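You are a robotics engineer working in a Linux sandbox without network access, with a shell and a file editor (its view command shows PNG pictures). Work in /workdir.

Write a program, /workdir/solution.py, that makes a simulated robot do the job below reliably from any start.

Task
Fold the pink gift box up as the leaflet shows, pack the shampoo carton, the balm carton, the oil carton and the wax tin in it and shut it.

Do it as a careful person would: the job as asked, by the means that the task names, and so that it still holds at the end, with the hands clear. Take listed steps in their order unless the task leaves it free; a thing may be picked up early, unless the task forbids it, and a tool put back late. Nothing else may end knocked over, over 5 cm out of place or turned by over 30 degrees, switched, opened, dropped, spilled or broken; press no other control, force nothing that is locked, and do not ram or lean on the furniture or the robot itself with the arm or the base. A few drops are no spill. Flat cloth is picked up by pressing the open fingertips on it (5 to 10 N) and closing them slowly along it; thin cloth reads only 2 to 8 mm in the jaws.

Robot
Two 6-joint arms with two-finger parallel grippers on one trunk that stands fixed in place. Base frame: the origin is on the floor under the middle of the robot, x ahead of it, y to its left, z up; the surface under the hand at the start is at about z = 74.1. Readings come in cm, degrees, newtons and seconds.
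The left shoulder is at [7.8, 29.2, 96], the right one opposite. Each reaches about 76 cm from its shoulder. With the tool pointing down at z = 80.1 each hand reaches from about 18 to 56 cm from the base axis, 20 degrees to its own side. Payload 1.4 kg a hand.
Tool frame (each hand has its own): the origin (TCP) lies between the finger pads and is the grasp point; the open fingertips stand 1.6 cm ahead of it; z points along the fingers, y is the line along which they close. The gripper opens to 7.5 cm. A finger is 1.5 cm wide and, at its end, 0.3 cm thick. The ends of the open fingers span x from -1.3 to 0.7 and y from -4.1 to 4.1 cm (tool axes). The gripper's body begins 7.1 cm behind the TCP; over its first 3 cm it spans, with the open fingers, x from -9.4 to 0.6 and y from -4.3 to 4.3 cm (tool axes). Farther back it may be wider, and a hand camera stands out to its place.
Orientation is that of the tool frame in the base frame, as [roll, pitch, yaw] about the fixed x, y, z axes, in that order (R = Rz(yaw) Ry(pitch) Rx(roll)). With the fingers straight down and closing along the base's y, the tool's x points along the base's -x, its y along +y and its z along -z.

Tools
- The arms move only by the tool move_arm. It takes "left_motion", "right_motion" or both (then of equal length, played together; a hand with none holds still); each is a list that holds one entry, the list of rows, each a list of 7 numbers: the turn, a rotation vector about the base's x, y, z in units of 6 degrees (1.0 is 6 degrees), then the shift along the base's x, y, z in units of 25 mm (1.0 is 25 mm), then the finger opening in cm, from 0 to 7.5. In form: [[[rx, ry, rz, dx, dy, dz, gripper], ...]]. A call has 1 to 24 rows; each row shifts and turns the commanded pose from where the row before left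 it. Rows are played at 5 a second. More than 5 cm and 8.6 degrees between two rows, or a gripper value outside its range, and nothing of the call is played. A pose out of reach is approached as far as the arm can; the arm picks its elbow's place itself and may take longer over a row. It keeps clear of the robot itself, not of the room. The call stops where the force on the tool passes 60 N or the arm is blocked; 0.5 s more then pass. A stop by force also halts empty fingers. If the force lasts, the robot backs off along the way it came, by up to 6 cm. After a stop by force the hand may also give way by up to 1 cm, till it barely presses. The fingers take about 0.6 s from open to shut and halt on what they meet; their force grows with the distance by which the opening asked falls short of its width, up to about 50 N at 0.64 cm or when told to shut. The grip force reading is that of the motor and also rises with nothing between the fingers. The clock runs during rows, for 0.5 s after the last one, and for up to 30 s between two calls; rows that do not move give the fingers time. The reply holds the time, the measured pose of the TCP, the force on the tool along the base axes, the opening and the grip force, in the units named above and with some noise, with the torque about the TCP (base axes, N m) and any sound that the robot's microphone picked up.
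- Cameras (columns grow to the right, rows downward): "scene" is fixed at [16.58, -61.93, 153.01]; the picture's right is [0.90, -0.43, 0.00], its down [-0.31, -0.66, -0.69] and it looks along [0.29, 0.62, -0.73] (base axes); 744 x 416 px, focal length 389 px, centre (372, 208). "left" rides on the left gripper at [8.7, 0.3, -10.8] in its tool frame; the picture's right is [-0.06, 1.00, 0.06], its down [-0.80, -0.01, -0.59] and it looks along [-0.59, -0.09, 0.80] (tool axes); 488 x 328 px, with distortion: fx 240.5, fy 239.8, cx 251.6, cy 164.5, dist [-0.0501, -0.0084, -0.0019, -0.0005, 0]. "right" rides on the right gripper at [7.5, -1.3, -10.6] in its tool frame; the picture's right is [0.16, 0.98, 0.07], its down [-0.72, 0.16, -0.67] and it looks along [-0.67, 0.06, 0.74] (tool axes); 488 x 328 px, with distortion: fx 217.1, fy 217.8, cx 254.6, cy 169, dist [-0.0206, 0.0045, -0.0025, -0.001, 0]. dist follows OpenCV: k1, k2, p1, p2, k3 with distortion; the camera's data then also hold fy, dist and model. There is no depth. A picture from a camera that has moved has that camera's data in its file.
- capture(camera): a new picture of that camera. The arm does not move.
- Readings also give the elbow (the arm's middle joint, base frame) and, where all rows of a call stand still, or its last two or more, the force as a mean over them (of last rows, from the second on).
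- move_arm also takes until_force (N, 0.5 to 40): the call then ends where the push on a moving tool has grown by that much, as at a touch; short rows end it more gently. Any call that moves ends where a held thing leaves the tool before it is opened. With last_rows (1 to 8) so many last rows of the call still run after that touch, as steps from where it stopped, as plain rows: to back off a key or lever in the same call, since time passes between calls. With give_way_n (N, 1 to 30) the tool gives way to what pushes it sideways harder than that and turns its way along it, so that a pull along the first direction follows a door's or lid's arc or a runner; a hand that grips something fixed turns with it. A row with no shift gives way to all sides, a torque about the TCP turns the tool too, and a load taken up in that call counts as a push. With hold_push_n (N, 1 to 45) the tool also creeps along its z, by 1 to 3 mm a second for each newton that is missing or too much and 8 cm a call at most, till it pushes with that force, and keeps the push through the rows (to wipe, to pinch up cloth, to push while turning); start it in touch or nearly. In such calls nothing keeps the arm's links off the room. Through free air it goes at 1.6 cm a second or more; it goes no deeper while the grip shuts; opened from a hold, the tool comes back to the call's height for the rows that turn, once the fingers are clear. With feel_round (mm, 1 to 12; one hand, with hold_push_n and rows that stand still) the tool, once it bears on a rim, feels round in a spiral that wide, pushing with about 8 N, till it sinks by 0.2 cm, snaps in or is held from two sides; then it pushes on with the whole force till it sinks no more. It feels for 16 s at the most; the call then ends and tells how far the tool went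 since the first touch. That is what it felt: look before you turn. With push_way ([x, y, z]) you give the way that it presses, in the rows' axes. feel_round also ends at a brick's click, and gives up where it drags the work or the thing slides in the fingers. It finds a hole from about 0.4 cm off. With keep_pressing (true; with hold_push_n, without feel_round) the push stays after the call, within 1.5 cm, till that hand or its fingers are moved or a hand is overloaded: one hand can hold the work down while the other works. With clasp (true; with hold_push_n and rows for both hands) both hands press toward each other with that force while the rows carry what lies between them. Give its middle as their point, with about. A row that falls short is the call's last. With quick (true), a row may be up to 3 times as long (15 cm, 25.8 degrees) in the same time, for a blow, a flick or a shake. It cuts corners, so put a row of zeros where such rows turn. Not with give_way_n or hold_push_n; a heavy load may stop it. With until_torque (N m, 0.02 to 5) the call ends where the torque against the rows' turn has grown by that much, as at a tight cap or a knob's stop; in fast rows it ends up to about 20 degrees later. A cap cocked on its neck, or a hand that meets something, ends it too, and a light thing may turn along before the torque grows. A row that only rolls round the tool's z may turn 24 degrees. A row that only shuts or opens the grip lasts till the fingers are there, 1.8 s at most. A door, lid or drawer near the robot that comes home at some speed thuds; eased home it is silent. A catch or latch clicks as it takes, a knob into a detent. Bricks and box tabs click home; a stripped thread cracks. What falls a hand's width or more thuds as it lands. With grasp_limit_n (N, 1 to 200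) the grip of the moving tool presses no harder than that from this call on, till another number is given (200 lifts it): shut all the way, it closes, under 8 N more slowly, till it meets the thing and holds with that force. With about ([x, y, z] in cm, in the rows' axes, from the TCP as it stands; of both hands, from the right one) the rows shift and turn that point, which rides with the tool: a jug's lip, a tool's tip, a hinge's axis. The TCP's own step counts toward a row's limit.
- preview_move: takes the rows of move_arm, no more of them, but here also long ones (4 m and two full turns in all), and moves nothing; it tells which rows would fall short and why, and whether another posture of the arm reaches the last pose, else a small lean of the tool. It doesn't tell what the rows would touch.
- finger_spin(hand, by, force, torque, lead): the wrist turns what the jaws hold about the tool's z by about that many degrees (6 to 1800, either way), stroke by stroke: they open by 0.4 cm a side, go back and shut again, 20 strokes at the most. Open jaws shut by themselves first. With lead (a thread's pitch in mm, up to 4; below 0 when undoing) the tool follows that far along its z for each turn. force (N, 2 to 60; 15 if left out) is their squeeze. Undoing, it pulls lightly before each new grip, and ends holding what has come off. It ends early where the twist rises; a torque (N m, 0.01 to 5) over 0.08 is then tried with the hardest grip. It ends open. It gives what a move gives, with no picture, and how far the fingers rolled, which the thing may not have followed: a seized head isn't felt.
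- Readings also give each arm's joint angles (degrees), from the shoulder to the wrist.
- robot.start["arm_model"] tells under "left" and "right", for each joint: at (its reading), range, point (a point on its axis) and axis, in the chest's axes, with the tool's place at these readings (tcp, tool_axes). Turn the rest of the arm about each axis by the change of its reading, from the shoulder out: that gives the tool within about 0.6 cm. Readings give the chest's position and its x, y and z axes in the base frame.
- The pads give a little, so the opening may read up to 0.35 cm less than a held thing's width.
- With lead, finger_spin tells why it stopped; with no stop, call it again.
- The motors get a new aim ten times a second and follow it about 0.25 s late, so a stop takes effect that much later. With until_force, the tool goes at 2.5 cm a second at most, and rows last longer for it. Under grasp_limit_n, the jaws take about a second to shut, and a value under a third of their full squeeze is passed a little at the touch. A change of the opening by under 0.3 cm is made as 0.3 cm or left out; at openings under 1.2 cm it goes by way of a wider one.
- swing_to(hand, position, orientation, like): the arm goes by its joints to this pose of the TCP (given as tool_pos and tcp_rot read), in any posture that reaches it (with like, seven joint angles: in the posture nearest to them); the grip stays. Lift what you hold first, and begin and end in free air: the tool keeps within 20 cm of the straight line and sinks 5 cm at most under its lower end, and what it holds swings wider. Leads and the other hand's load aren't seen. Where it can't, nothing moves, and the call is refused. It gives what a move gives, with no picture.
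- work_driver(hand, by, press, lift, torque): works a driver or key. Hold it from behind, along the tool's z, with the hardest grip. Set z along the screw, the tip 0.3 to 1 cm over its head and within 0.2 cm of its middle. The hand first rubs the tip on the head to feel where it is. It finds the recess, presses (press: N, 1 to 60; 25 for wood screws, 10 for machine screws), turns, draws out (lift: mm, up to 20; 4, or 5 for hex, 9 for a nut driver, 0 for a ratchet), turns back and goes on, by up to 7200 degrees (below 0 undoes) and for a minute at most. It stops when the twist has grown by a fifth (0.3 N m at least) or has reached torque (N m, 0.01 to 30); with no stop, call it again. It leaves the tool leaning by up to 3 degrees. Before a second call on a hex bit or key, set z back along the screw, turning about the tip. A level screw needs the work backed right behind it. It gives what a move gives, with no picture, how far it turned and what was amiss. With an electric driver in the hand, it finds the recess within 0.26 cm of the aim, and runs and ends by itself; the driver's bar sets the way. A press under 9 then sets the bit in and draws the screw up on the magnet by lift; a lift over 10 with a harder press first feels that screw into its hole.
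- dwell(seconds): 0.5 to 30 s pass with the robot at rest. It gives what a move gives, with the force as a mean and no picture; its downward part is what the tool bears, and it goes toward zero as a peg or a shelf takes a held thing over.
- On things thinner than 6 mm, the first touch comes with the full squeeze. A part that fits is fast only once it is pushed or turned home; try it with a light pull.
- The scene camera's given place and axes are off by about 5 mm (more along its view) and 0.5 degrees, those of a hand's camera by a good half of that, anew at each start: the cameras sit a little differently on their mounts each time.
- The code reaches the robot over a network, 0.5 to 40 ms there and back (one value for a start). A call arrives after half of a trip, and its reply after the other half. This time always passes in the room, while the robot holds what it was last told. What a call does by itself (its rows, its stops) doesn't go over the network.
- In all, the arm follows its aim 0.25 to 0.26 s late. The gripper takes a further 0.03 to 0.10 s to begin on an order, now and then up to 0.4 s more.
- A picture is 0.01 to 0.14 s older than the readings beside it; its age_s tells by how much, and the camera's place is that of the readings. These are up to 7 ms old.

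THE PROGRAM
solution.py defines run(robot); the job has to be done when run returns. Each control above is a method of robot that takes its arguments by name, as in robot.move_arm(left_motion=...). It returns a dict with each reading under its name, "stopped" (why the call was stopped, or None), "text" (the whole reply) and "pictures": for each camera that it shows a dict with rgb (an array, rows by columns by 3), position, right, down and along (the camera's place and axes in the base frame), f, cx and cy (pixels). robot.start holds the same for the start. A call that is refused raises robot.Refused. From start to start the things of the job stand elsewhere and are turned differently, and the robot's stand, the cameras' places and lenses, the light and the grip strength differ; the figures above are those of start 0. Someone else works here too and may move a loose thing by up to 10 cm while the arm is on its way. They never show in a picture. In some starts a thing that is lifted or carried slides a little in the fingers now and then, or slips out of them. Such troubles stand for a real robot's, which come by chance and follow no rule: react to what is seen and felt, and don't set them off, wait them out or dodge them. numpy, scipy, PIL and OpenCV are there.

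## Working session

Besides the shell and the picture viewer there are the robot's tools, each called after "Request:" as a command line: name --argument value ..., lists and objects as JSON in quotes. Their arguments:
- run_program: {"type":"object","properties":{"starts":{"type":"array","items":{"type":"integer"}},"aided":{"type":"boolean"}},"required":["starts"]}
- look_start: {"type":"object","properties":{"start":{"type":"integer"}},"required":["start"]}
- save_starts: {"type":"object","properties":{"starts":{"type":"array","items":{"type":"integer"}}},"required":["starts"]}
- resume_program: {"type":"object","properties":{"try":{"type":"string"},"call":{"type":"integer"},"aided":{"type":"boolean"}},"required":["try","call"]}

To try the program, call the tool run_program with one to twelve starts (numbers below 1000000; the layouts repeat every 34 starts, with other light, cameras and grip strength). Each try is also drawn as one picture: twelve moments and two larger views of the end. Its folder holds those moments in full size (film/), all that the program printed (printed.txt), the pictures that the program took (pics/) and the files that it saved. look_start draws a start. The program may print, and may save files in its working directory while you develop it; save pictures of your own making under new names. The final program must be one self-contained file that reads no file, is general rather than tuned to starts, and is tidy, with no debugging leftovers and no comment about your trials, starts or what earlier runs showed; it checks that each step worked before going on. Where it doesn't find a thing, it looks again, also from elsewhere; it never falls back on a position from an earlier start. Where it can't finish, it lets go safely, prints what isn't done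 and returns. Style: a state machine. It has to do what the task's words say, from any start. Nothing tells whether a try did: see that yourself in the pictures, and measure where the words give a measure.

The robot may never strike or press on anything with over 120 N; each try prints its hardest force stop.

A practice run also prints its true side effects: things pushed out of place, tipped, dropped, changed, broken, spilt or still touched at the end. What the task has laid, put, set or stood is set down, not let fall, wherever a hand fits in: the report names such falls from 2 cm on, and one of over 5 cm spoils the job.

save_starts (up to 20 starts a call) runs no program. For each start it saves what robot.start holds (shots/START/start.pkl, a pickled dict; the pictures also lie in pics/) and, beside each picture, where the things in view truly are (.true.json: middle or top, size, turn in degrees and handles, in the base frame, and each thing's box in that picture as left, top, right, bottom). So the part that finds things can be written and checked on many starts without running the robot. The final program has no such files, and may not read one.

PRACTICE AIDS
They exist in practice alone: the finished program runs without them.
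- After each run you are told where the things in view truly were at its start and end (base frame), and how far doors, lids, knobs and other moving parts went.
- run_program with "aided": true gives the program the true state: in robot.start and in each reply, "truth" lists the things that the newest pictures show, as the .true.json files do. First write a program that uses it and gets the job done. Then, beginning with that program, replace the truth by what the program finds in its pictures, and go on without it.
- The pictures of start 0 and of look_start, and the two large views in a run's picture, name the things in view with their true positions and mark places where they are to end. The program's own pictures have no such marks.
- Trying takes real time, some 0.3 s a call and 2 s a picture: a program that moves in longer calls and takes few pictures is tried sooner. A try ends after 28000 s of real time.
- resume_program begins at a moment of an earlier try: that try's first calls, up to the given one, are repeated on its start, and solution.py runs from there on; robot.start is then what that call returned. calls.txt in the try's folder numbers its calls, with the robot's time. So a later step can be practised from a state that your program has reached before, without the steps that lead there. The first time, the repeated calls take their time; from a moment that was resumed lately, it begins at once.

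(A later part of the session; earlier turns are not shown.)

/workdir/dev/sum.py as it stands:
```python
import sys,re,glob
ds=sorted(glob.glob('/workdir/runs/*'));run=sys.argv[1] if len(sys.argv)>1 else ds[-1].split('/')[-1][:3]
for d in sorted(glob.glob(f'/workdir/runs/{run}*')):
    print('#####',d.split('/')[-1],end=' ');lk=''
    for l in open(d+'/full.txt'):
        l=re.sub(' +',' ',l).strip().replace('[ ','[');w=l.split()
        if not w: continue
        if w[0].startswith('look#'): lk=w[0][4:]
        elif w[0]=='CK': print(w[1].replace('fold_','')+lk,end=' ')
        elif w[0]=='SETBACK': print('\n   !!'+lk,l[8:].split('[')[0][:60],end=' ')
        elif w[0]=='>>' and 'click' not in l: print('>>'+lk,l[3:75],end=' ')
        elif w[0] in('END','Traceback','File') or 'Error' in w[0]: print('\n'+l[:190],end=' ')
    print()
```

```bash
cd /workdir && python3 dev/sum.py 108 | cut -c1-200 | head -70
```

```text
##### 108_start22 survey#1 >>#16 stopped in row 2 (left hand): the force on the tool passed its limit at  
   !!#16 the left arm was stopped after_stop  sides#28 ears#54 >>#59 stopped in row 3 (left hand): the held thing left the tool; the commande front#60 
   !!#67 the back wall did not come up raise_back  raise_back#74 tucks#90 >>#94 stopped in row 5 (right hand): the held thing left the tool; the command 
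   !!#94 the right arm was stopped after_stop  pack#113 
   !!#122 the lid does not stay shut shut  tucks#125 pack#125 
   !!#127 the box has been moved look_again  tucks#130 pack#130 
   !!#132 the box has been moved look_again  tucks#135 pack#135 
   !!#137 the box has been moved look_again  tucks#140 pack#140 
   !!#142 the box has been moved look_again  
END call 1275 t=1868 w+=89 be+=91 fe+=90 s+=90 lid=96 back=87 flap=-105 front=89 rim=93 inner=86 s-=90 be-=89 fe-=90 w-=89 box=29.5,20.3,91,t28 
##### 108_start23 survey#1 sides#23 ears#51 >>#56 stopped in row 4 (right hand): the held thing left the tool; the command >>#56 stopped in row 3 (right hand): the held thing left the tool; the comman
   !!#65 the back wall did not come up raise_back  raise_back#72 tucks#90 pack#108 
   !!#118 the lid does not stay shut shut  tucks#121 pack#121 
   !!#123 the box has been moved look_again  
   !!#129 the box has been moved look_again  
   !!#135 the box has been moved look_again  
   !!#141 the box has been moved look_again  
   !!#147 the box has been moved look_again  
   !!#153 the box has been moved look_again  
END call 1330 t=2057 fe-=90 s-=92 be-=89 w-=88 front=89 rim=95 inner=84 back=87 lid=95 fe+=90 flap=-107 w+=92 s+=90 be+=91 box=31.4,-27.5,0,t18 
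##### 108_start24 survey#1 >>#15 stopped in row 1 (left hand): the force on the tool passed its limit at  
   !!#15 the left arm was stopped after_stop  sides#23 ears#47 >>#54 stopped in row 4 (right hand): the held thing left the tool; the command >>#54 left hand out of reach, approached as far as the arm
   !!#54 the left arm fell short after_shortfall  >>#54 left hand out of reach, approached as far as the arm can: row 1 (row 1:  
   !!#54 the left arm fell short after_shortfall  >>#54 left hand out of reach, approached as far as the arm can: row 1 (row 1:  
   !!#54 the left arm fell short after_shortfall  >>#54 left hand out of reach, approached as far as the arm can: row 1 (row 1:  
   !!#54 the left arm fell short after_shortfall  front#54 >>#55 left hand out of reach, approached as far as the arm can: row 2 (row 2:  >>#55 left hand out of reach, approached as far as the arm can
   !!#55 the left arm fell short after_shortfall  
   !!#55 the left arm can't reach there check_reach  
   !!#55 the left arm can't reach there check_reach  
END call 593 t=834 s-=92 fe-=90 be-=91 front=90 be+=92 inner=99 rim=80 s+=89 fe+=90 box=39.9,-10.0,15,t0 
##### 108_start25 survey#1 >>#6 stopped in row 2 (right hand): the force on the tool passed its limit at 
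   !!#6 the right arm was stopped after_stop  sides#23 ears#51 front#57 
   !!#60 the wax tin is not where it was confirm  
   !!#67 the back wall did not come up raise_back  
   !!#74 the back wall did not come up raise_back  raise_back#81 tucks#103 pack#121 
   !!#129 the lid does not stay shut shut  tucks#132 pack#132 
   !!#134 the back wall did not come up swing_lid  tucks#137 pack#137 
   !!#139 the back wall did not come up swing_lid  tucks#142 pack#142 
   !!#158 the flap does not bend in tuck_flap  
END call 1410 t=1880 w-=88 lid=79 back=86 be-=90 fe-=90 flap=54 s-=90 w+=94 front=89 rim=83 inner=96 be+=91 s+=90 fe+=90 box=38.9,-9.3,-26,t0 
##### 108_start26 survey#1 sides#17 ears#39 >>#46 stopped in row 4 (right hand): the held thing left the tool; the command front#47 >>#54 the right wrist leant on something, up to 5 N >>#55 the right 
   !!#113 the flap does not bend in tuck_flap  tucks#116 pack#116 
   !!#122 the lid does not come down set_ajar  tucks#125 pack#125 
   !!#136 the lid does not stay shut shut  tucks#139 pack#139 
   !!#141 the back wall did not come up swing_lid  tucks#144 pack#144 
   !!#146 the back wall did not come up swing_lid  
END call 1358 t=1853 fe-=90 back=53 be-=88 w-=94 lid=56 s-=90 rim=87 inner=92 front=89 flap=29 w+=88 be+=89 s+=90 fe+=90 box=42.1,2.1,-5,t0 
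##### 108_start27 survey#1 sides#30 ears#54 >>#61 stopped in row 3 (right hand): the held thing left the tool; the command front#62 
   !!#63 the left arm can't reach there check_reach  
   !!#63 the left arm can't reach there check_reach  
   !!#63 the left arm can't reach there check_reach  
   !!#63 the left arm can't reach there check_reach  >>#63 left hand out of reach, approached as far as the arm can: row 1 (row 1:  >>#66 stopped in row 17 (right hand): the force on the tool passed i
   !!#66 the left arm was stopped after_stop  raise_back#75 tucks#97 pack#116 
   !!#126 the lid does not stay shut shut  tucks#129 pack#129 
   !!#131 the box has been moved look_again  tucks#134 pack#134 
   !!#136 the box has been moved look_again  
END call 1232 t=1769 fe-=90 flap=-81 s-=92 inner=98 rim=81 front=90 be-=90 fe+=90 back=86 s+=90 w-=91 lid=79 w+=88 be+=89 box=40.0,-23.0,91,t38 
##### 108_start28 survey#1 
   !!#16 the box has crept away crease  sides#20 ears#42 >>#47 stopped in row 3 (right hand): the held thing left the tool; the command front#48 
   !!#51 the shampoo carton is not where it was confirm  
   !!#59 the back wall did not come up raise_back  raise_back#67 tucks#84 pack#101 
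   !!#107 the box has been moved look_again  tucks#110 pack#110 
   !!#119 the lid does not stay shut shut  tucks#122 pack#122 
   !!#130 the box has been moved look_again  tucks#133 pack#133 
   !!#139 the lid does not come down set_ajar  tucks#142 pack#142 
   !!#144 the back wall did not come up swing_lid  
END call 1278 t=1808 be-=95 s-=90 w-=88 fe-=90 back=67 front=89 rim=84 inner=95 lid=60 fe+=90 flap=-59 w+=88 s+=90 be+=98 box=41.3,-18.5,-2,t0 
##### 108_start6 survey#1 
   !!#17 the left arm can't reach there check_reach  
   !!#56 the side does not stay up crease  
```

```bash
cd /workdir && ls && diff -r dev/old/src_105 src | head -700
```

```text
__pycache__
b.sh
c.sh
dev
f.sh
g.sh
mk.py
o.sh
pics
runs
shots
solution.py
src
start0
v
x.sh
y.sh
diff -r dev/old/src_105/e_rig.py src/e_rig.py
103c103
<         rows, played = [], []
---
>         rows, played = [], [(self.command, self.grip)]
105c105
<             (before, after), grip = fk(self.hand, [self.command, orders[0][0]]), orders[0][1]
---
>             (before, after), (command, grip) = fk(self.hand, [self.command, orders[0][0]]), orders[0]
111c111,112
<             self.command, played, orders = orders[0][0], played + orders[:1] * n, orders[1:]
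---
>             played += [(between, grip) for between in np.linspace(self.command, command, n + 1)[1:]]
>             self.command, orders = command, orders[1:]
116,128c117,141
<             self.mate.take(reply)
<             slack = norm(self.mate.force) < 9
<             card_left = re.search(r"row (\d+).*left the tool", reply["text"])
<             if card_left and not self.carried:
<                 self.command = self.read
<                 if slack and self.mate.load.any():
<                     self.mate.press_again()
<                 return played[int(card_left[1]) - 1:] + orders
<             self.halt()
<             if slack:
<                 self.mate.halt()
<             raise Setback(f"the {self.hand} arm was stopped")
<         if any(float(short) > 1 for short in re.findall(r"short by ([\d.]+) cm", reply["text"])):
---
>             return self.after_stop(reply, played) + orders
>         short = re.search(r"row (\d+):[^)]*short by ([\d.]+) cm and ([\d.]+) deg", reply["text"])
>         return self.after_shortfall(played, int(short[1]), float(short[2]), float(short[3])) + orders if short else orders
> 
>     def after_stop(self, reply, played):
>         """The rows still to play, if the call ended only because the card left the jaws."""
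>         self.mate.take(reply)
>         slack = norm(self.mate.force) < 9
>         card_left = re.search(r"row (\d+).*left the tool", reply["text"])
>         if card_left and not self.carried:
>             self.command = self.read
>             if slack and self.mate.load.any():
>                 self.mate.press_again()
>             return played[int(card_left[1]):]
>         self.halt()
>         if slack:
>             self.mate.halt()
>         raise Setback(f"the {self.hand} arm was stopped")
> 
>     def after_shortfall(self, played, row, cm, degrees):
>         """The rows still to play after one that fell short by a little, and so ended the call."""
>         (before, _), (after, _) = played[row - 1:row + 1]
>         length = norm(np.diff(fk(self.hand, [before, after])[:, :3, 3], axis=0)[0])
>         self.command = after + (before - after) * min(cm / (length + 0.01), 1)
>         if cm > 1 or degrees > 6:
131c144
<         return orders
---
>         return played[row + 1:]
148c161,169
<     def go(self, *steps, speed=1.0, rest=0, **options):
---
>     def check_reach(self, steps):
>         if joint_margin(self.postures(*[step.T for step in steps]) - self.error()).min() < -7:
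>             raise Setback(f"the {self.hand} arm can't reach there")
> 
>     def go(self, *steps, **options):
>         self.check_reach(steps)
>         self.move(steps, **options)
> 
>     def move(self, steps, speed=1.0, rest=0, **options):
158c179
<         self.go(*steps, speed=speed, rest=1, **options)
---
>         self.move(steps, speed, 1, **options)
172a194
>         self.check_reach([step])
239,240c261,262
<         masks = [view.free.copy() for view in views]
<         for view, good in itertools.product(views, self.goods_about() + carried):
---
>         masks = {view: view.free.copy() for view in (*earlier, *views)}
>         for view, good in itertools.product(masks, self.goods_about() + carried):
243,244c265,266
<         self.world.update([*earlier, *views], doubts or {})
<         for view, mask in zip(views, masks):
---
>         self.world.update(list(masks), doubts or {})
>         for view, mask in masks.items():
371,372c393,395
<         """Looks at the box from over its two ends."""
<         x, y, z = self.world.x[:3]
---
>         """Looks at the box from afar while no arm hides it, and from over its two ends."""
>         self.park()
>         (x, y, z), afar = self.world.x[:3], self.picture("scene")
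374c397
<         self.inspect()
---
>         return [afar, *self.inspect(HANDS, [afar])]
diff -r dev/old/src_105/f_pack.py src/f_pack.py
74c74
<             slide = (left + length / 2 + 0.1 - x, 0.2)
---
>             slide = (min(left + 0.1, 7.1 - length) + length / 2 - x, 0.2)
diff -r dev/old/src_105/g_fold.py src/g_fold.py
216c216
<     def look_again(self, cameras=CAMERAS):
---
>     def look_again(self, cameras=CAMERAS, doubts=None):
219,220c219,220
<         self.look(cameras)
<         if self.world.match < 0.6:
---
>         self.look(cameras, doubts)
>         if self.world.match < 0.6 and not doubts:
222c222
<         if norm(self.world.x[:2] - before) > 2.5:
---
>         if norm(self.world.x[:2] - before) > 2.5 or self.world.match < 0.35:
378a379,393
>     def spread(self, side, y):
>         """Slides the jaws down a side wall at y and opens them, which pushes a good there away from the wall."""
>         along = apply(inv(crease_frame(side)), (0, np.clip(y, -4.5, 4.5), 0))[1]
>         stance = self.best(self.rank([(cost, s.hand, [s.astride(7, 3.5), s.astride(1.5, 3.0)], s)
>                                       for cost, s in self.stances(side, [along])], self.loose(), self.standing()))[1]
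>         if stance:
>             arm = self.arms[stance.hand]
>             self.alone(stance.hand, stance.astride(7, 3.5))
>             self.look_again([stance.hand, "scene"])
>             arm.settle(stance.astride(5.8, 3.5))
>             arm.go(*[stance.astride(*way) for way in ((3.5, 3.0), (3.5, 0.5), (1.7, 0.7), (1.5, 2.8))], speed=0.3, rest=2)
>             self.lift(stance.hand)
>             self.world.loosen_box(0.8, 2)
>             self.review(stance.hand)
> 
426,427c441,442
<         """Takes a flap whose edge is off the table as far over as one pinch can."""
<         arm, start = self.arms[stance.hand], self.world.angle(stance.crease)
---
>         """Takes a flap whose edge is off the table as far over as one pinch can, up to the top angle."""
>         arm, start, upright = self.arms[stance.hand], self.world.angle(stance.crease), min(top, 100)
442,443c457,458
<                 arm.go(stance.pinch(x, tilt, width, press, min(1.2, width - on_edge(110, 28))), speed=0.5)
<             while on_edge(105, 28) < arm.width < width - 0.5:
---
>                 arm.go(stance.pinch(x, tilt, width, press, min(1.2, width - on_edge(upright + 10, 28))), speed=0.5)
>             while on_edge(upright + 5, 28) < arm.width < width - 0.5:
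462,464c477,479
<     def with_lid(self, step, back):
<         """A step over the flat lid, carried along to where the back wall is at this angle and the lid in proportion."""
<         world = self.world
---
>     def on_lid(self, stance, back):
>         """The inner finger over its place on the lid, when the back wall is at this angle and the lid in proportion."""
>         world, step = self.world, stance.step(flap_length(stance.crease) - 7, 2.5, -4.4, WIDE, INNER)
467,476c482
<         return step._replace(T=tool_at(step.T[:3, :3], apply(lid, place), step.point))
< 
<     def on_lid(self, stance, back):
<         """The inner finger over its place on the lid, when the back wall is at this angle."""
<         return self.with_lid(stance.step(flap_length(stance.crease) - 7, 2.5, -4.4, WIDE, INNER), back).raised(back / 12)
< 
<     def lid_stroke(self, stance):
<         """The shut fingertips' way from before the raised lid to where it lies on the table."""
<         return [self.with_lid(stance.step(-4.5, BOARD + 6 * share ** 2, 0, 0.2), share * self.world.angle("back"))
<                 for share in np.linspace(1, 0, 6)]
---
>         return step._replace(T=tool_at(step.T[:3, :3], apply(lid, place), step.point)).raised(back / 12)
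599c605
<     def lid_options(self, length, last):
---
>     def lid_options(self, length, last, alongs=(0, -2, 2)):
603c609
<             for cost, s in self.stances("back", (0, -2, 2), (-12, 4, 20, 35))], self.loose(), self.standing("back"))
---
>             for cost, s in self.stances("back", alongs, (-12, 4, 20, 35))], self.loose(), self.standing("back"))
diff -r dev/old/src_105/h_job.py src/h_job.py
7c7,11
< TUCKS = (("flap", 102, 45), ("wing+", 178, 89), ("wing-", 178, 89))   # how far each is bent over, and is to stay
---
> TUCKS = (("flap", 110, 50, 45), ("wing+", 178, 89, 83), ("wing-", 178, 89, 83))   # bent over to, to stay at, at least
> 
> 
> def ears_of(side):
>     return "front ear" + side[-1], "back ear" + side[-1]
30,32c34,36
<     def crease(self, name, stance, top, goal):
<         """Works a flap over in pinches, each up to the top angle, till it stays at the goal."""
<         self.doubts, place = {name: (0, min(goal + 36, 102))}, self.world.x[:2].copy()
---
>     def crease(self, stance, top, goal, least):
>         """Works a flap over in pinches, each up to the top angle, till it stays at the goal or gains no more."""
>         world, name, place = self.world, stance.crease, self.world.x[:2].copy()
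34c38,39
<             before = self.world.angle(name)
---
>             before = world.angle(name)
>             self.doubts = {name: (0, 36 if before < 7 else min(goal + 36, 102))}
36c41
<                 self.doubts = {name: (32, 96), f"front ear{name[-1]}&back ear{name[-1]}": (-52, 0)}
---
>                 self.doubts = {name: (32, 96), "&".join(ears_of(name)): (-52, 0)}
39c44
<             if norm(self.world.x[:2] - place) > 3.5:
---
>             if norm(world.x[:2] - place) > 3.5:
46,47c51,52
<             self.slips += self.world.angle(name) < 4
<             if goal - 6 < self.world.angle(name) < before + 1.5 and before > 30:
---
>             self.slips += world.angle(name) < 4
>             if least < world.angle(name) < before + 1.5:
54c59
<             names = [name for name in SIDES if self.world.angle(name) < 74]
---
>             names = [name for name in SIDES if self.world.angle(name) < 80 and max(map(self.world.angle, ears_of(name))) < 35]
61c66
<             self.crease(stance.crease, stance, 172, 83)
---
>             self.crease(stance, 172, 86, 78)
63c68,69
<         raise Setback("a side does not stay up")
---
>         if min(map(self.world.angle, SIDES)) < 74:
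>             raise Setback("a side does not stay up")
66c72
<         for name in ("front ear+", "back ear+", "front ear-", "back ear-"):
---
>         for name in ears_of("side+") + ears_of("side-"):
126c132
<             self.crease("flap", stance, 100, 18)
---
>             self.crease(stance, 55, 18, 18)
131c137
<             return self.choose(self.lid_options(23.6, 0), self.holds([(0, -3), (-3, -3), (3, -3)], raised[5:7], grip=3.0))
---
>             return self.choose(self.lid_options(23.6, 0), self.holds([(x, y) for x in (0, -3, 3) for y in (-3, -4.2)], raised[5:7], grip=3.0))
153,154d158
<         if self.lid_angle() > 35:
<             return
156,157c160,161
<             self.lay_lid_back()
<         for name, top, goal in TUCKS:
---
>             return
>         for name, top, goal, least in TUCKS:
161c165
<             if world.angle(name) < goal - 6:
---
>             if world.angle(name) < least:
165c169
<                 self.crease(name, stance, top, goal)
---
>                 self.crease(stance, top, goal, least)
172,188d175
<     def lay_lid_back(self):
<         """Presses a lid that has sprung open back to the table, so that it stays low enough to be shut anew."""
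<         def plan():
<             options = [(cost, s.hand, self.lid_stroke(s), s) for cost, s in self.stances("flap", (0, -2, 2))]
<             return self.choose(self.rank(options, self.standing("back")), self.rim_holds((0, -4, 4), 12))
< 
<         stance, hold = self.arrange(plan, 7, -7.5)
<         arm, self.doubts = self.arms[stance.hand], LID_RANGES
<         self.take_hold(hold, stance.hand, self.lid_stroke(stance)[0], 12)
<         stroke = self.lid_stroke(stance)
<         arm.settle(stroke[0])
<         arm.go(*stroke, stroke[-1]._replace(force=-12 * EZ), rest=2)
<         arm.go(*stroke[::-1])
<         self.lift(stance.hand)
<         self.release(hold)
<         self.inspect()
< 
214a202,205
>         for name, (side, sign) in itertools.product(KINDS, (("side+", 1), ("side-", -1))):
>             x, y, _ = max(world.packed[name].corners(), key=lambda corner: sign * corner[0])
>             if sign * x > 7.9 and self.lid_angle() < 15:   # it lies in the way of the lid's wing
>                 self.spread(side, (y + world.packed[name].place()[1]) / 2)
223,224c214,215
<         def plan():
<             fronts = self.rank([(cost + 0.3 * abs(s.along), s.hand, [
---
>         def plan(along):   # the hands face each other, or they would turn the box
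>             fronts = self.rank([(cost + 0.3 * abs(along), s.hand, [
226,227c217,218
<                 for cost, s in self.stances("front", (0, -2, 2), (-12, 4, 20, 35))], self.loose(), self.standing("back"))
<             return self.choose(self.lid_options(20, 90), fronts)
---
>                 for cost, s in self.stances("front", [-along], (-12, 4, 20, 35))], self.loose(), self.standing("back"))
>             return self.choose(self.lid_options(20, 90, [along]), fronts)
229c220
<         back, front = self.arrange(plan, 13.5, -7.5)
---
>         back, front = self.arrange(lambda: max(map(plan, (0, -2, 2)), key=lambda pair: pair[0]), 13.5, -7.5)
234,235c225
<             aim = self.set_ajar(back, 66)
<             self.tuck_flap(back.as_aimed(self.arms[back.hand]), front, aim)
---
>             self.tuck_flap(back, front)
264c254
<             self.look(doubts={"back": (88, 88), "lid": (30, 85)})
---
>             self.look_again(doubts={"back": (88, 88), "lid": (30, 85)})
273,274c263,264
<     def tuck_flap(self, back, front, aim):
<         """One hand braces the lid's hinge; the other bends the flap in and draws it down into the box."""
---
>     def bend_flap(self, back, front, aim, lower):
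>         """One hand braces the lid's hinge while the other bends the flap in. Tells the lid's angle and the two forces."""
278c268
<         lid, push = self.lid_angle(), 1.0
---
>         lid, push, spare, lag = self.lid_angle() + lower, 1.0, 2.5, 0.0
280a271
>             back, front = back.as_aimed(pusher), front.as_aimed(tucker)
283c274,275
<                 tucker.go(step, speed=0.4)
---
>                 tucker.go(step.raised(-lag), speed=0.4)
>                 lag = np.clip(lag + 0.7 * tucker.miss(step)[2], 0, 1)
285c277,278
<                 pusher.go(back.lower(aim, 2.2, max(push - 2.5, 0)))
---
>                 spare = np.clip(spare - 3 * pusher.miss(back.lower(aim)) @ back.frame()[:3, 0], 2, 8)
>                 pusher.go(back.lower(aim, 0.7, max(push - spare, 0)))
288c281,290
<             self.look(doubts={"flap": (40, 120)})
---
>             self.look_again(doubts={"flap": (40, 120)})
>         return lid, push, max(push - spare, 0)
> 
>     def tuck_flap(self, back, front):
>         """Bends the flap in, anew from another place on it if the finger slid off, and draws it down into the box."""
>         world, pusher, tucker = self.world, self.arms[back.hand], self.arms[front.hand]
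>         aim, rest = 66, world.angle("flap")
>         for lower in (1.5, 3, 0):
>             aim = self.set_ajar(back, aim)
>             lid, push, brace = self.bend_flap(back, front, aim, lower)
290c292,298
<         if world.angle("flap") < 85:
---
>             if world.angle("flap") >= 85:
>                 break
>             tucker.go(front.tuck(lid, 90, push / 2), speed=0.4)
>             pusher.go(back.lower(aim, 2.2), speed=0.4)
>             tucker.glide(front.tuck(lid, 80), front.tuck(lid, rest - 25), front.stop(4, 9), speed=0.6)
>             world.expect("flap", rest, 4)
>         else:
294c302
<             pusher.go(back.lower(aim + angle - lid, 2.2, max(push - 3, 0) * (angle < 78)), speed=0.3)
---
>             pusher.go(back.lower(aim + angle - lid, 2.2, brace * (angle < 78)), speed=0.3)
338c346,348
<             self.overlook()
---
>             views = self.overlook()
>             for side in SIDES if self.world.match < 0.7 and not self.tabs_clicked() else ():
>                 self.world.update(views, {side: (0, 96)})
diff -r dev/old/src_105/i_run.py src/i_run.py
10,12c10,12
<     FRONT = ("roll the front wall over and click its tabs home", Job.fold_front, 6)
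<     BACK = ("fold up the back wall", Job.raise_back, 4)
<     TUCKS = ("fold the wings and the flap", Job.fold_tucks, 5)
---
>     FRONT = ("roll the front wall over and click its tabs home", Job.fold_front, 8)
>     BACK = ("fold up the back wall", Job.raise_back, 6)
>     TUCKS = ("fold the wings and the flap", Job.fold_tucks, 8)
25a26,28
> RETREAT = {State.EARS: State.SIDES, State.SHUT: State.TUCKS}   # after a setback, what is checked again first
> 
> 
42,43c45,46
<             if state is State.SHUT and failures[state] < state.tries:
<                 state = State.TUCKS
---
>             if failures[state] < state.tries:
>                 state = RETREAT.get(state, state)
```

```bash
cd /workdir && cat src/h_job.py src/i_run.py
```

```text
# ---------------------------------------------------------------- the job

FRONT_RANGES = {"front": (0, 96), "rim&inner": (0, 92)}
LID_RANGES = {"back": (0, 92), "lid": (0, 96)}
TUCKS = (("flap", 110, 50, 45), ("wing+", 178, 89, 83), ("wing-", 178, 89, 83))   # bent over to, to stay at, at least


def ears_of(side):
    return "front ear" + side[-1], "back ear" + side[-1]


class Job(Folder):
    """The steps of the job. Each looks what is left to do, does it and checks it, or raises a Setback."""

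    def survey(self):
        """Finds the blank, the table's edge and the goods, and measures the arms' errors against the blank."""
        world = self.world
        views = [self.picture(camera) for camera in CAMERAS]
        if world.find_box(views, np.arange(-180, 180, 4)) < 0.45 or world.observe(views, {}) < 0.6:
            self.park()
            raise Setback("the blank is not in view")
        for hand, (turn, height) in itertools.product(HANDS, ((-40, 13), (20, 9), (-90, 9))):
            place = (np.clip(world.x[0] - 7, 33, 38), 9 * SIDE[hand], world.x[2] + height)
            self.alone(hand, Step(tool_at(rot(EZ, turn * SIDE[hand]) @ DOWN, place), 3.0))
            views.append(self.picture(hand))
            world.sight_fingers(views[-1], self.arms[hand].width)
            world.observe(views[-1:], {})
        self.park()
        world.find_table(views + self.look())
        self.seek_goods(KINDS, views)

    def crease(self, stance, top, goal, least):
        """Works a flap over in pinches, each up to the top angle, till it stays at the goal or gains no more."""
        world, name, place = self.world, stance.crease, self.world.x[:2].copy()
        for _ in range(14):
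            before = world.angle(name)
            self.doubts = {name: (0, 36 if before < 7 else min(goal + 36, 102))}
            if name in SIDES and before > 50:
                self.doubts = {name: (32, 96), "&".join(ears_of(name)): (-52, 0)}
            if before >= goal:
                return
            if norm(world.x[:2] - place) > 3.5:
                raise Setback("the box has crept away")
            if before < 7:
                self.crack(stance, flap_length(name), 2.7)
            else:
                self.ratchet(stance, flap_length(name), top)
            self.gauge(stance)
            self.slips += world.angle(name) < 4
            if least < world.angle(name) < before + 1.5:
                return
        raise Setback(f"the {name.strip('+-')} does not stay up")

    def fold_sides(self):
        """Folds up the sides, first the one that the hands can best get at."""
        for _ in range(4):
            names = [name for name in SIDES if self.world.angle(name) < 80 and max(map(self.world.angle, ears_of(name))) < 35]
            if not names:
                return
            stance, = self.arrange(lambda: max((self.best(self.flap_options(name, (0, -3, 3, -6, 6))) for name in names),
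                                               key=lambda plan: plan[0]), 7, -2)
            self.alone(stance.hand, stance.step(flap_length(stance.crease) - 7, 0, 0, WIDE, INNER))
            self.look_again()
            self.crease(stance, 172, 86, 78)
            self.lift(stance.hand)
        if min(map(self.world.angle, SIDES)) < 74:
            raise Setback("a side does not stay up")

    def fold_ears(self):
        for name in ears_of("side+") + ears_of("side-"):
            self.doubts = {name: (-60, 102)}
            for _ in range(4):
                if self.world.angle(name) >= 84:
                    break
                stance, hold = self.ear_stance(name)
                self.take_hold(hold, stance.hand, stance.poke(-42), 15)
                if self.world.angle(name) < 35:
                    self.poke_ear(stance)
                    self.lift(stance.hand)
                    self.inspect()
                if self.world.angle(name) > 15:
                    self.turn_ear(stance, 178)
                    self.lift(stance.hand)
                self.release(hold)
                self.inspect()
            if self.world.angle(name) < 78:
                raise Setback("an ear does not stay in")

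    def fold_front(self):
        world, self.doubts = self.world, FRONT_RANGES
        if not self.tabs_clicked() and world.angle("front") < 80:
            if world.angle("front") + self.front_roll() < 18:
                stance, = self.arrange(lambda: self.best(self.flap_options("rim", (0, -1.5, 1.5), 5.07, False)))
                self.alone(stance.hand, stance.step(-2, 0, 0, WIDE, INNER))
                self.crack(stance, 5.07, 3.4)
                self.gauge(stance)
                self.slips += world.angle("front") + self.front_roll() < 4
                self.lift(stance.hand)
            stance, hold = self.front_stance()
            outside = stance.scoop(11, 0).raised(11)
            self.take_hold(hold, stance.hand, stance.step(2, 11, 0, 3), 26)
            self.gauge(stance, outside)
            if self.front_roll() < 42 or world.angle("front") < 8:
                self.scoop_front(stance)
                self.curl_front(stance)
                self.gauge(stance, outside)
            if self.front_roll() < 38 or world.angle("front") < 6:
                raise Setback("the front wall did not come up")
            self.roll_front(stance)
            self.seat_front(stance)
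            self.lift(stance.hand)
            self.release(hold)
            self.inspect()
        for x, most in ((0, 22), (-4, 26), (4, 30)):
            if not self.tabs_clicked() and world.angle("front") >= 80:
                self.press_tabs(x, most)
        if not self.tabs_clicked():
            raise Setback("the tabs have not clicked home")
        self.doubts = {}
        for name, angle in {"front": 89.5, "rim": 80, "inner": 99}.items():
            world.expect(name, angle)
        for name in (*SIDES, "front ear+", "front ear-"):
            world.expect(name, 89.3)

    def raise_back(self):
        world = self.world
        if world.angle("flap") < 18:
            stance, = self.arrange(lambda: self.best(self.flap_options("flap", (0, -3, 3), whole=False)))
            self.alone(stance.hand, stance.step(-3, 0, 0, WIDE, INNER))
            self.crease(stance, 55, 18, 18)
            self.lift(stance.hand)

        def plan():
            raised = panel_blocks(world.poses(changes={"back": 90, "lid": 30}))
            return self.choose(self.lid_options(23.6, 0), self.holds([(x, y) for x in (0, -3, 3) for y in (-3, -4.2)], raised[5:7], grip=3.0))

        stance, hold = self.arrange(plan, 7, -7.5)
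        arm, self.doubts = self.arms[stance.hand], LID_RANGES
        self.take_hold(hold, stance.hand, stance.heave(26.6, 0), 14)
        self.raise_lid(stance, "flap", 32)
        stood = world.angle("back") > 70
        arm.go(stance.heave(8.8, 76), stance.heave(14, 56), stance.heave(22, 40), stance.heave(28, 25))
        self.inspect()
        self.lift(stance.hand)
        self.release(hold)
        self.inspect()
        if not stood:
            raise Setback("the back wall did not come up")

    def fold_tucks(self):
        """The wings must stand by themselves to pass the sides. The flap is to keep its spring, which holds the lid."""
        world = self.world

        def holds():
            return self.rim_holds((0, -4, 4), 12) if world.packed else self.holds([(x, y) for x in (0, -3, 3) for y in (-3, 0)])

        if world.packed and world.angle("lid") > 30:
            return
        for name, top, goal, least in TUCKS:
            if world.packed:
                self.doubts = {name: (0, 130)}
                self.overlook()
            if world.angle(name) < least:
                stance, hold = self.arrange(lambda: self.choose(self.flap_options(name, (0, -2, 2)), holds()))
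                self.take_hold(hold, stance.hand, self.on_lid(stance, world.angle("back")), 12)
                self.bear_down(stance)
                self.crease(stance, top, goal, least)
                world.expect("back", 25, 5)
                self.lift(stance.hand)
                self.release(hold)
                self.doubts = LID_RANGES
                self.inspect()

    def unpacked(self):
        return [name for name in KINDS if name not in self.world.packed]

    def pack(self):
        world = self.world
        for name in self.unpacked():
            for _ in range(3):
                self.seek_goods([name])
                if name not in world.goods:
                    raise Setback(f"the {name} is not in view")
                good = world.goods[name]
                if self.best(self.grasps(good, 1.6))[0] > -4:
                    break
                self.draw_near(good)
            else:
                raise Setback(f"the {name} can't be taken")

            def plan():
                pairs = itertools.product(self.grasps(world.goods.get(name, good), 1.6), self.grasps(self.slot(good)[0], 0))
                return max(((self.comfort(a[0]) + self.comfort(b[0] + 1) - a[1], a[4], b[4]) for a, b in pairs
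                            if (a[4].hand, a[4].lean) == (b[4].hand, b[4].lean) and b[0] > 0.1),
                           key=lambda pair: pair[0], default=(-np.inf, None, None))

            take, put = self.arrange(plan, 8)
            self.pick(world.goods.get(name, good), take)
            self.stow(put)
        for name, (side, sign) in itertools.product(KINDS, (("side+", 1), ("side-", -1))):
            x, y, _ = max(world.packed[name].corners(), key=lambda corner: sign * corner[0])
            if sign * x > 7.9 and self.lid_angle() < 15:   # it lies in the way of the lid's wing
                self.spread(side, (y + world.packed[name].place()[1]) / 2)

    def lid_angle(self):
        return self.world.angle("back") + self.world.angle("lid") - 90

    def shut(self):
        """One hand stops the box at its front while the other brings the lid down; then the first tucks the flap in."""
        world, self.doubts = self.world, LID_RANGES

        def plan(along):   # the hands face each other, or they would turn the box
            fronts = self.rank([(cost + 0.3 * abs(along), s.hand, [
                s.stop(0.6, 0.2), s.stop(4, 10), s.step(-1.5, 7, -40, 0.2, INNER), s.flush(0, 12)], s)
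                for cost, s in self.stances("front", [-along], (-12, 4, 20, 35))], self.loose(), self.standing("back"))
            return self.choose(self.lid_options(20, 90, [along]), fronts)

        back, front = self.arrange(lambda: max(map(plan, (0, -2, 2)), key=lambda pair: pair[0]), 13.5, -7.5)
        self.travel(**{back.hand: self.over(back.heave(26, 0)), front.hand: front.stop(4, 8)})
        self.look_again()
        if self.lid_angle() < 73:
            self.swing_lid(back, front)
            self.tuck_flap(back, front)
        self.press_flush(self.arms[back.hand], front.as_aimed(self.arms[front.hand]))
        if not self.is_shut():
            raise Setback("the lid does not stay shut")

    def swing_lid(self, back, front):
        """Stands the back wall up and brings the lid over the box, which the other hand keeps from sliding."""
        pusher, tucker = self.arms[back.hand], self.arms[front.hand]
        tucker.settle(front.stop(1.5, 1))
        tucker.go(front.stop(0.6, 0.6), front.stop(0.6, 0.2, 6))
        self.raise_lid(back, "lid", 28.16)
        if self.world.angle("back") < 75:
            raise Setback("the back wall did not come up")
        for name in ("back ear+", "back ear-"):
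            self.world.expect(name, 91)
        pusher.go(back.heave(8.8, 80), back.heave(8.8, 56), back.heave(12.2, 56), speed=0.8)
        pusher.go(*[back.heave(12.2, angle, 1.5) for angle in (75, 92, 105)],
                  *[back.lower(angle, 2.2) for angle in (40, 48, 56, 66)], speed=0.5)
        tucker.relax()
        tucker.glide(front.stop(3.5, 2), front.stop(4, 9))

    def is_shut(self):
        return self.lid_angle() > 84

    def set_ajar(self, back, aim):
        """Lowers the lid till its flap hangs just over the rim, and tells at what angle the hand aims for that."""
        pusher = self.arms[back.hand]
        for _ in range(4):
            self.world.loosen_box(0.6, 2)
            self.look_again(doubts={"back": (88, 88), "lid": (30, 85)})
            if abs(self.lid_angle() - 66) < 3:
                break
            aim += np.clip(0.9 * (66 - self.lid_angle()), -8, 8)
            pusher.go(back.as_aimed(pusher).lower(aim, 2.2), speed=0.4)
        if abs(self.lid_angle() - 66) > 7:
            raise Setback("the lid does not come down")
        return aim

    def bend_flap(self, back, front, aim, lower):
        """One hand braces the lid's hinge while the other bends the flap in. Tells the lid's angle and the two forces."""
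        world, pusher, tucker = self.world, self.arms[back.hand], self.arms[front.hand]
        tucker.settle(front.tuck(self.lid_angle(), world.angle("flap") - 10).raised(1.2))
        self.look([front.hand])
        lid, push, spare, lag = self.lid_angle() + lower, 1.0, 2.5, 0.0
        tucker.settle(front.tuck(lid, world.angle("flap") - 15))
        for bends in ((*np.linspace(world.angle("flap"), 104, 5)[1:], 104), (104, 104)):
            back, front = back.as_aimed(pusher), front.as_aimed(tucker)
            for flap in bends:
                step = front.tuck(lid, flap, push)
                tucker.go(step.raised(-lag), speed=0.4)
                lag = np.clip(lag + 0.7 * tucker.miss(step)[2], 0, 1)
                push = np.clip(push + 3 * tucker.miss(step) @ front.frame()[:3, 0] + (flap < 100), 1, 11)
                spare = np.clip(spare - 3 * pusher.miss(back.lower(aim)) @ back.frame()[:3, 0], 2, 8)
                pusher.go(back.lower(aim, 0.7, max(push - spare, 0)))
            world.loosen_box(0.4, 1)
            world.expect("lid", world.angle("lid"), 4)
            self.look_again(doubts={"flap": (40, 120)})
        return lid, push, max(push - spare, 0)

    def tuck_flap(self, back, front):
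        """Bends the flap in, anew from another place on it if the finger slid off, and draws it down into the box."""
        world, pusher, tucker = self.world, self.arms[back.hand], self.arms[front.hand]
        aim, rest = 66, world.angle("flap")
        for lower in (1.5, 3, 0):
            aim = self.set_ajar(back, aim)
            lid, push, brace = self.bend_flap(back, front, aim, lower)
            back, front = back.as_aimed(pusher), front.as_aimed(tucker)
            if world.angle("flap") >= 85:
                break
            tucker.go(front.tuck(lid, 90, push / 2), speed=0.4)
            pusher.go(back.lower(aim, 2.2), speed=0.4)
            tucker.glide(front.tuck(lid, 80), front.tuck(lid, rest - 25), front.stop(4, 9), speed=0.6)
            world.expect("flap", rest, 4)
        else:
            raise Setback("the flap does not bend in")
        for angle in np.linspace(lid, 78, 4)[1:]:
            tucker.go(front.tuck(angle, 107, push, 1), speed=0.4)
            pusher.go(back.lower(aim + angle - lid, 2.2, brace * (angle < 78)), speed=0.3)
        if tucker.miss(front.tuck(78, 107))[2] > 0.9:   # the flap's edge stands on the rim
            tucker.go(front.tuck(72, 118, push + 1), front.tuck(78, 112, push + 1, 1), speed=0.3)
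        tucker.go(front.tuck(75, 92), front.tuck(74, 50), speed=0.4)
        pusher.go(back.lower(max(aim, 66) + 19, 4), speed=0.3)

    def press_flush(self, pusher, front):
        """Presses the lid home with one finger, till the other one bears on the rim."""
        world, tucker = self.world, self.arms[front.hand]
        tucker.glide(front.stop(1.5, 11), front.flush(5.5))
        world.loosen_box(0.6, 2)
        world.expect("flap", 90)
        self.look(doubts={"lid": (70, 92)})
        tucker.settle(front.flush(1.5 + LID * cos(self.lid_angle())))
        tucker.go(front.flush(1), front.flush(0, 10), speed=0.4, rest=1)
        pusher.relax()
        pusher.glide(*[pusher.here()._replace(grip=WIDE).raised(rise) for rise in (0.4, 5)], speed=0.5)
        tucker.relax()
        self.lift(front.hand)
        world.loosen_box(0.6, 2)
        self.inspect()

    def clear_up(self):
        self.park()
        self.look(doubts=LID_RANGES)

    def recover(self):
        """Lets go gently, clears the hands, and looks how things stand."""
        for arm in self.arms.values():
            arm.relax()
        for arm in self.arms.values():
            if arm.carried and arm.width > arm.carried.size[1] - 0.9:
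                self.set_down(arm)
            arm.carried = None
            arm.go(arm.here()._replace(grip=min(arm.width + 3.5, WIDE)), speed=0.5, grasp_limit_n=200)
        for hand in sorted(HANDS, key=lambda hand: -self.arms[hand].place()[2, 3]):
            self.lift(hand)
            self.arms[hand].realign()
        self.park()
        for arm in self.arms.values():
            arm.realign()
        self.world.loosen_box(1.5, 4)
        self.look(doubts=LID_RANGES if self.world.angle("back") > 3 else self.doubts)
        if self.doubts:
            views = self.overlook()
            for side in SIDES if self.world.match < 0.7 and not self.tabs_clicked() else ():
                self.world.update(views, {side: (0, 96)})
        self.seek_goods(self.unpacked())


# ---------------------------------------------------------------- the state machine

class State(enum.Enum):
    """The states in their order: what each is for, its step, and how often that may be tried."""
    SURVEY = ("find the blank", Job.survey, 3)
    SIDES = ("fold up the sides", Job.fold_sides, 10)
    EARS = ("turn in the ears", Job.fold_ears, 5)
    FRONT = ("roll the front wall over and click its tabs home", Job.fold_front, 8)
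    BACK = ("fold up the back wall", Job.raise_back, 6)
    TUCKS = ("fold the wings and the flap", Job.fold_tucks, 8)
    PACK = ("pack the goods", Job.pack, 10)
    SHUT = ("shut the lid", Job.shut, 5)
    CLEAR = ("take the hands clear", Job.clear_up, 3)
    DONE = ("", None, 0)

    def __init__(self, purpose, step, tries):
        self.purpose, self.step, self.tries = purpose, step, tries

    def onward(self):
        """This state and those after it."""
        return list(State)[list(State).index(self):]


RETREAT = {State.EARS: State.SIDES, State.SHUT: State.TUCKS}   # after a setback, what is checked again first


def attempt(job, step):
    """Takes a step, and tells whether it worked."""
    try:
        step(job)
        return True
    except (Setback, job.robot.Refused) as trouble:
        print("Setback:", trouble)
        return False


def work(job, state):
    failures = dict.fromkeys(State, 0)
    while state is not State.DONE and failures[state] < state.tries:
        if not attempt(job, state.step):
            failures[state] += 1
            any(attempt(job, Job.recover) for _ in range(3))
            if failures[state] < state.tries:
                state = RETREAT.get(state, state)
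        elif state is State.CLEAR and not job.is_shut():
            state = State.SHUT
            failures[state] += 1
        else:
            state = state.onward()[1]
    return state


def run(robot):
    left = work(Job(robot), State.SURVEY).onward()[:-1]
    print("Not done: " + "; ".join(state.purpose for state in left) if left else "The box is folded, packed and shut.")
```

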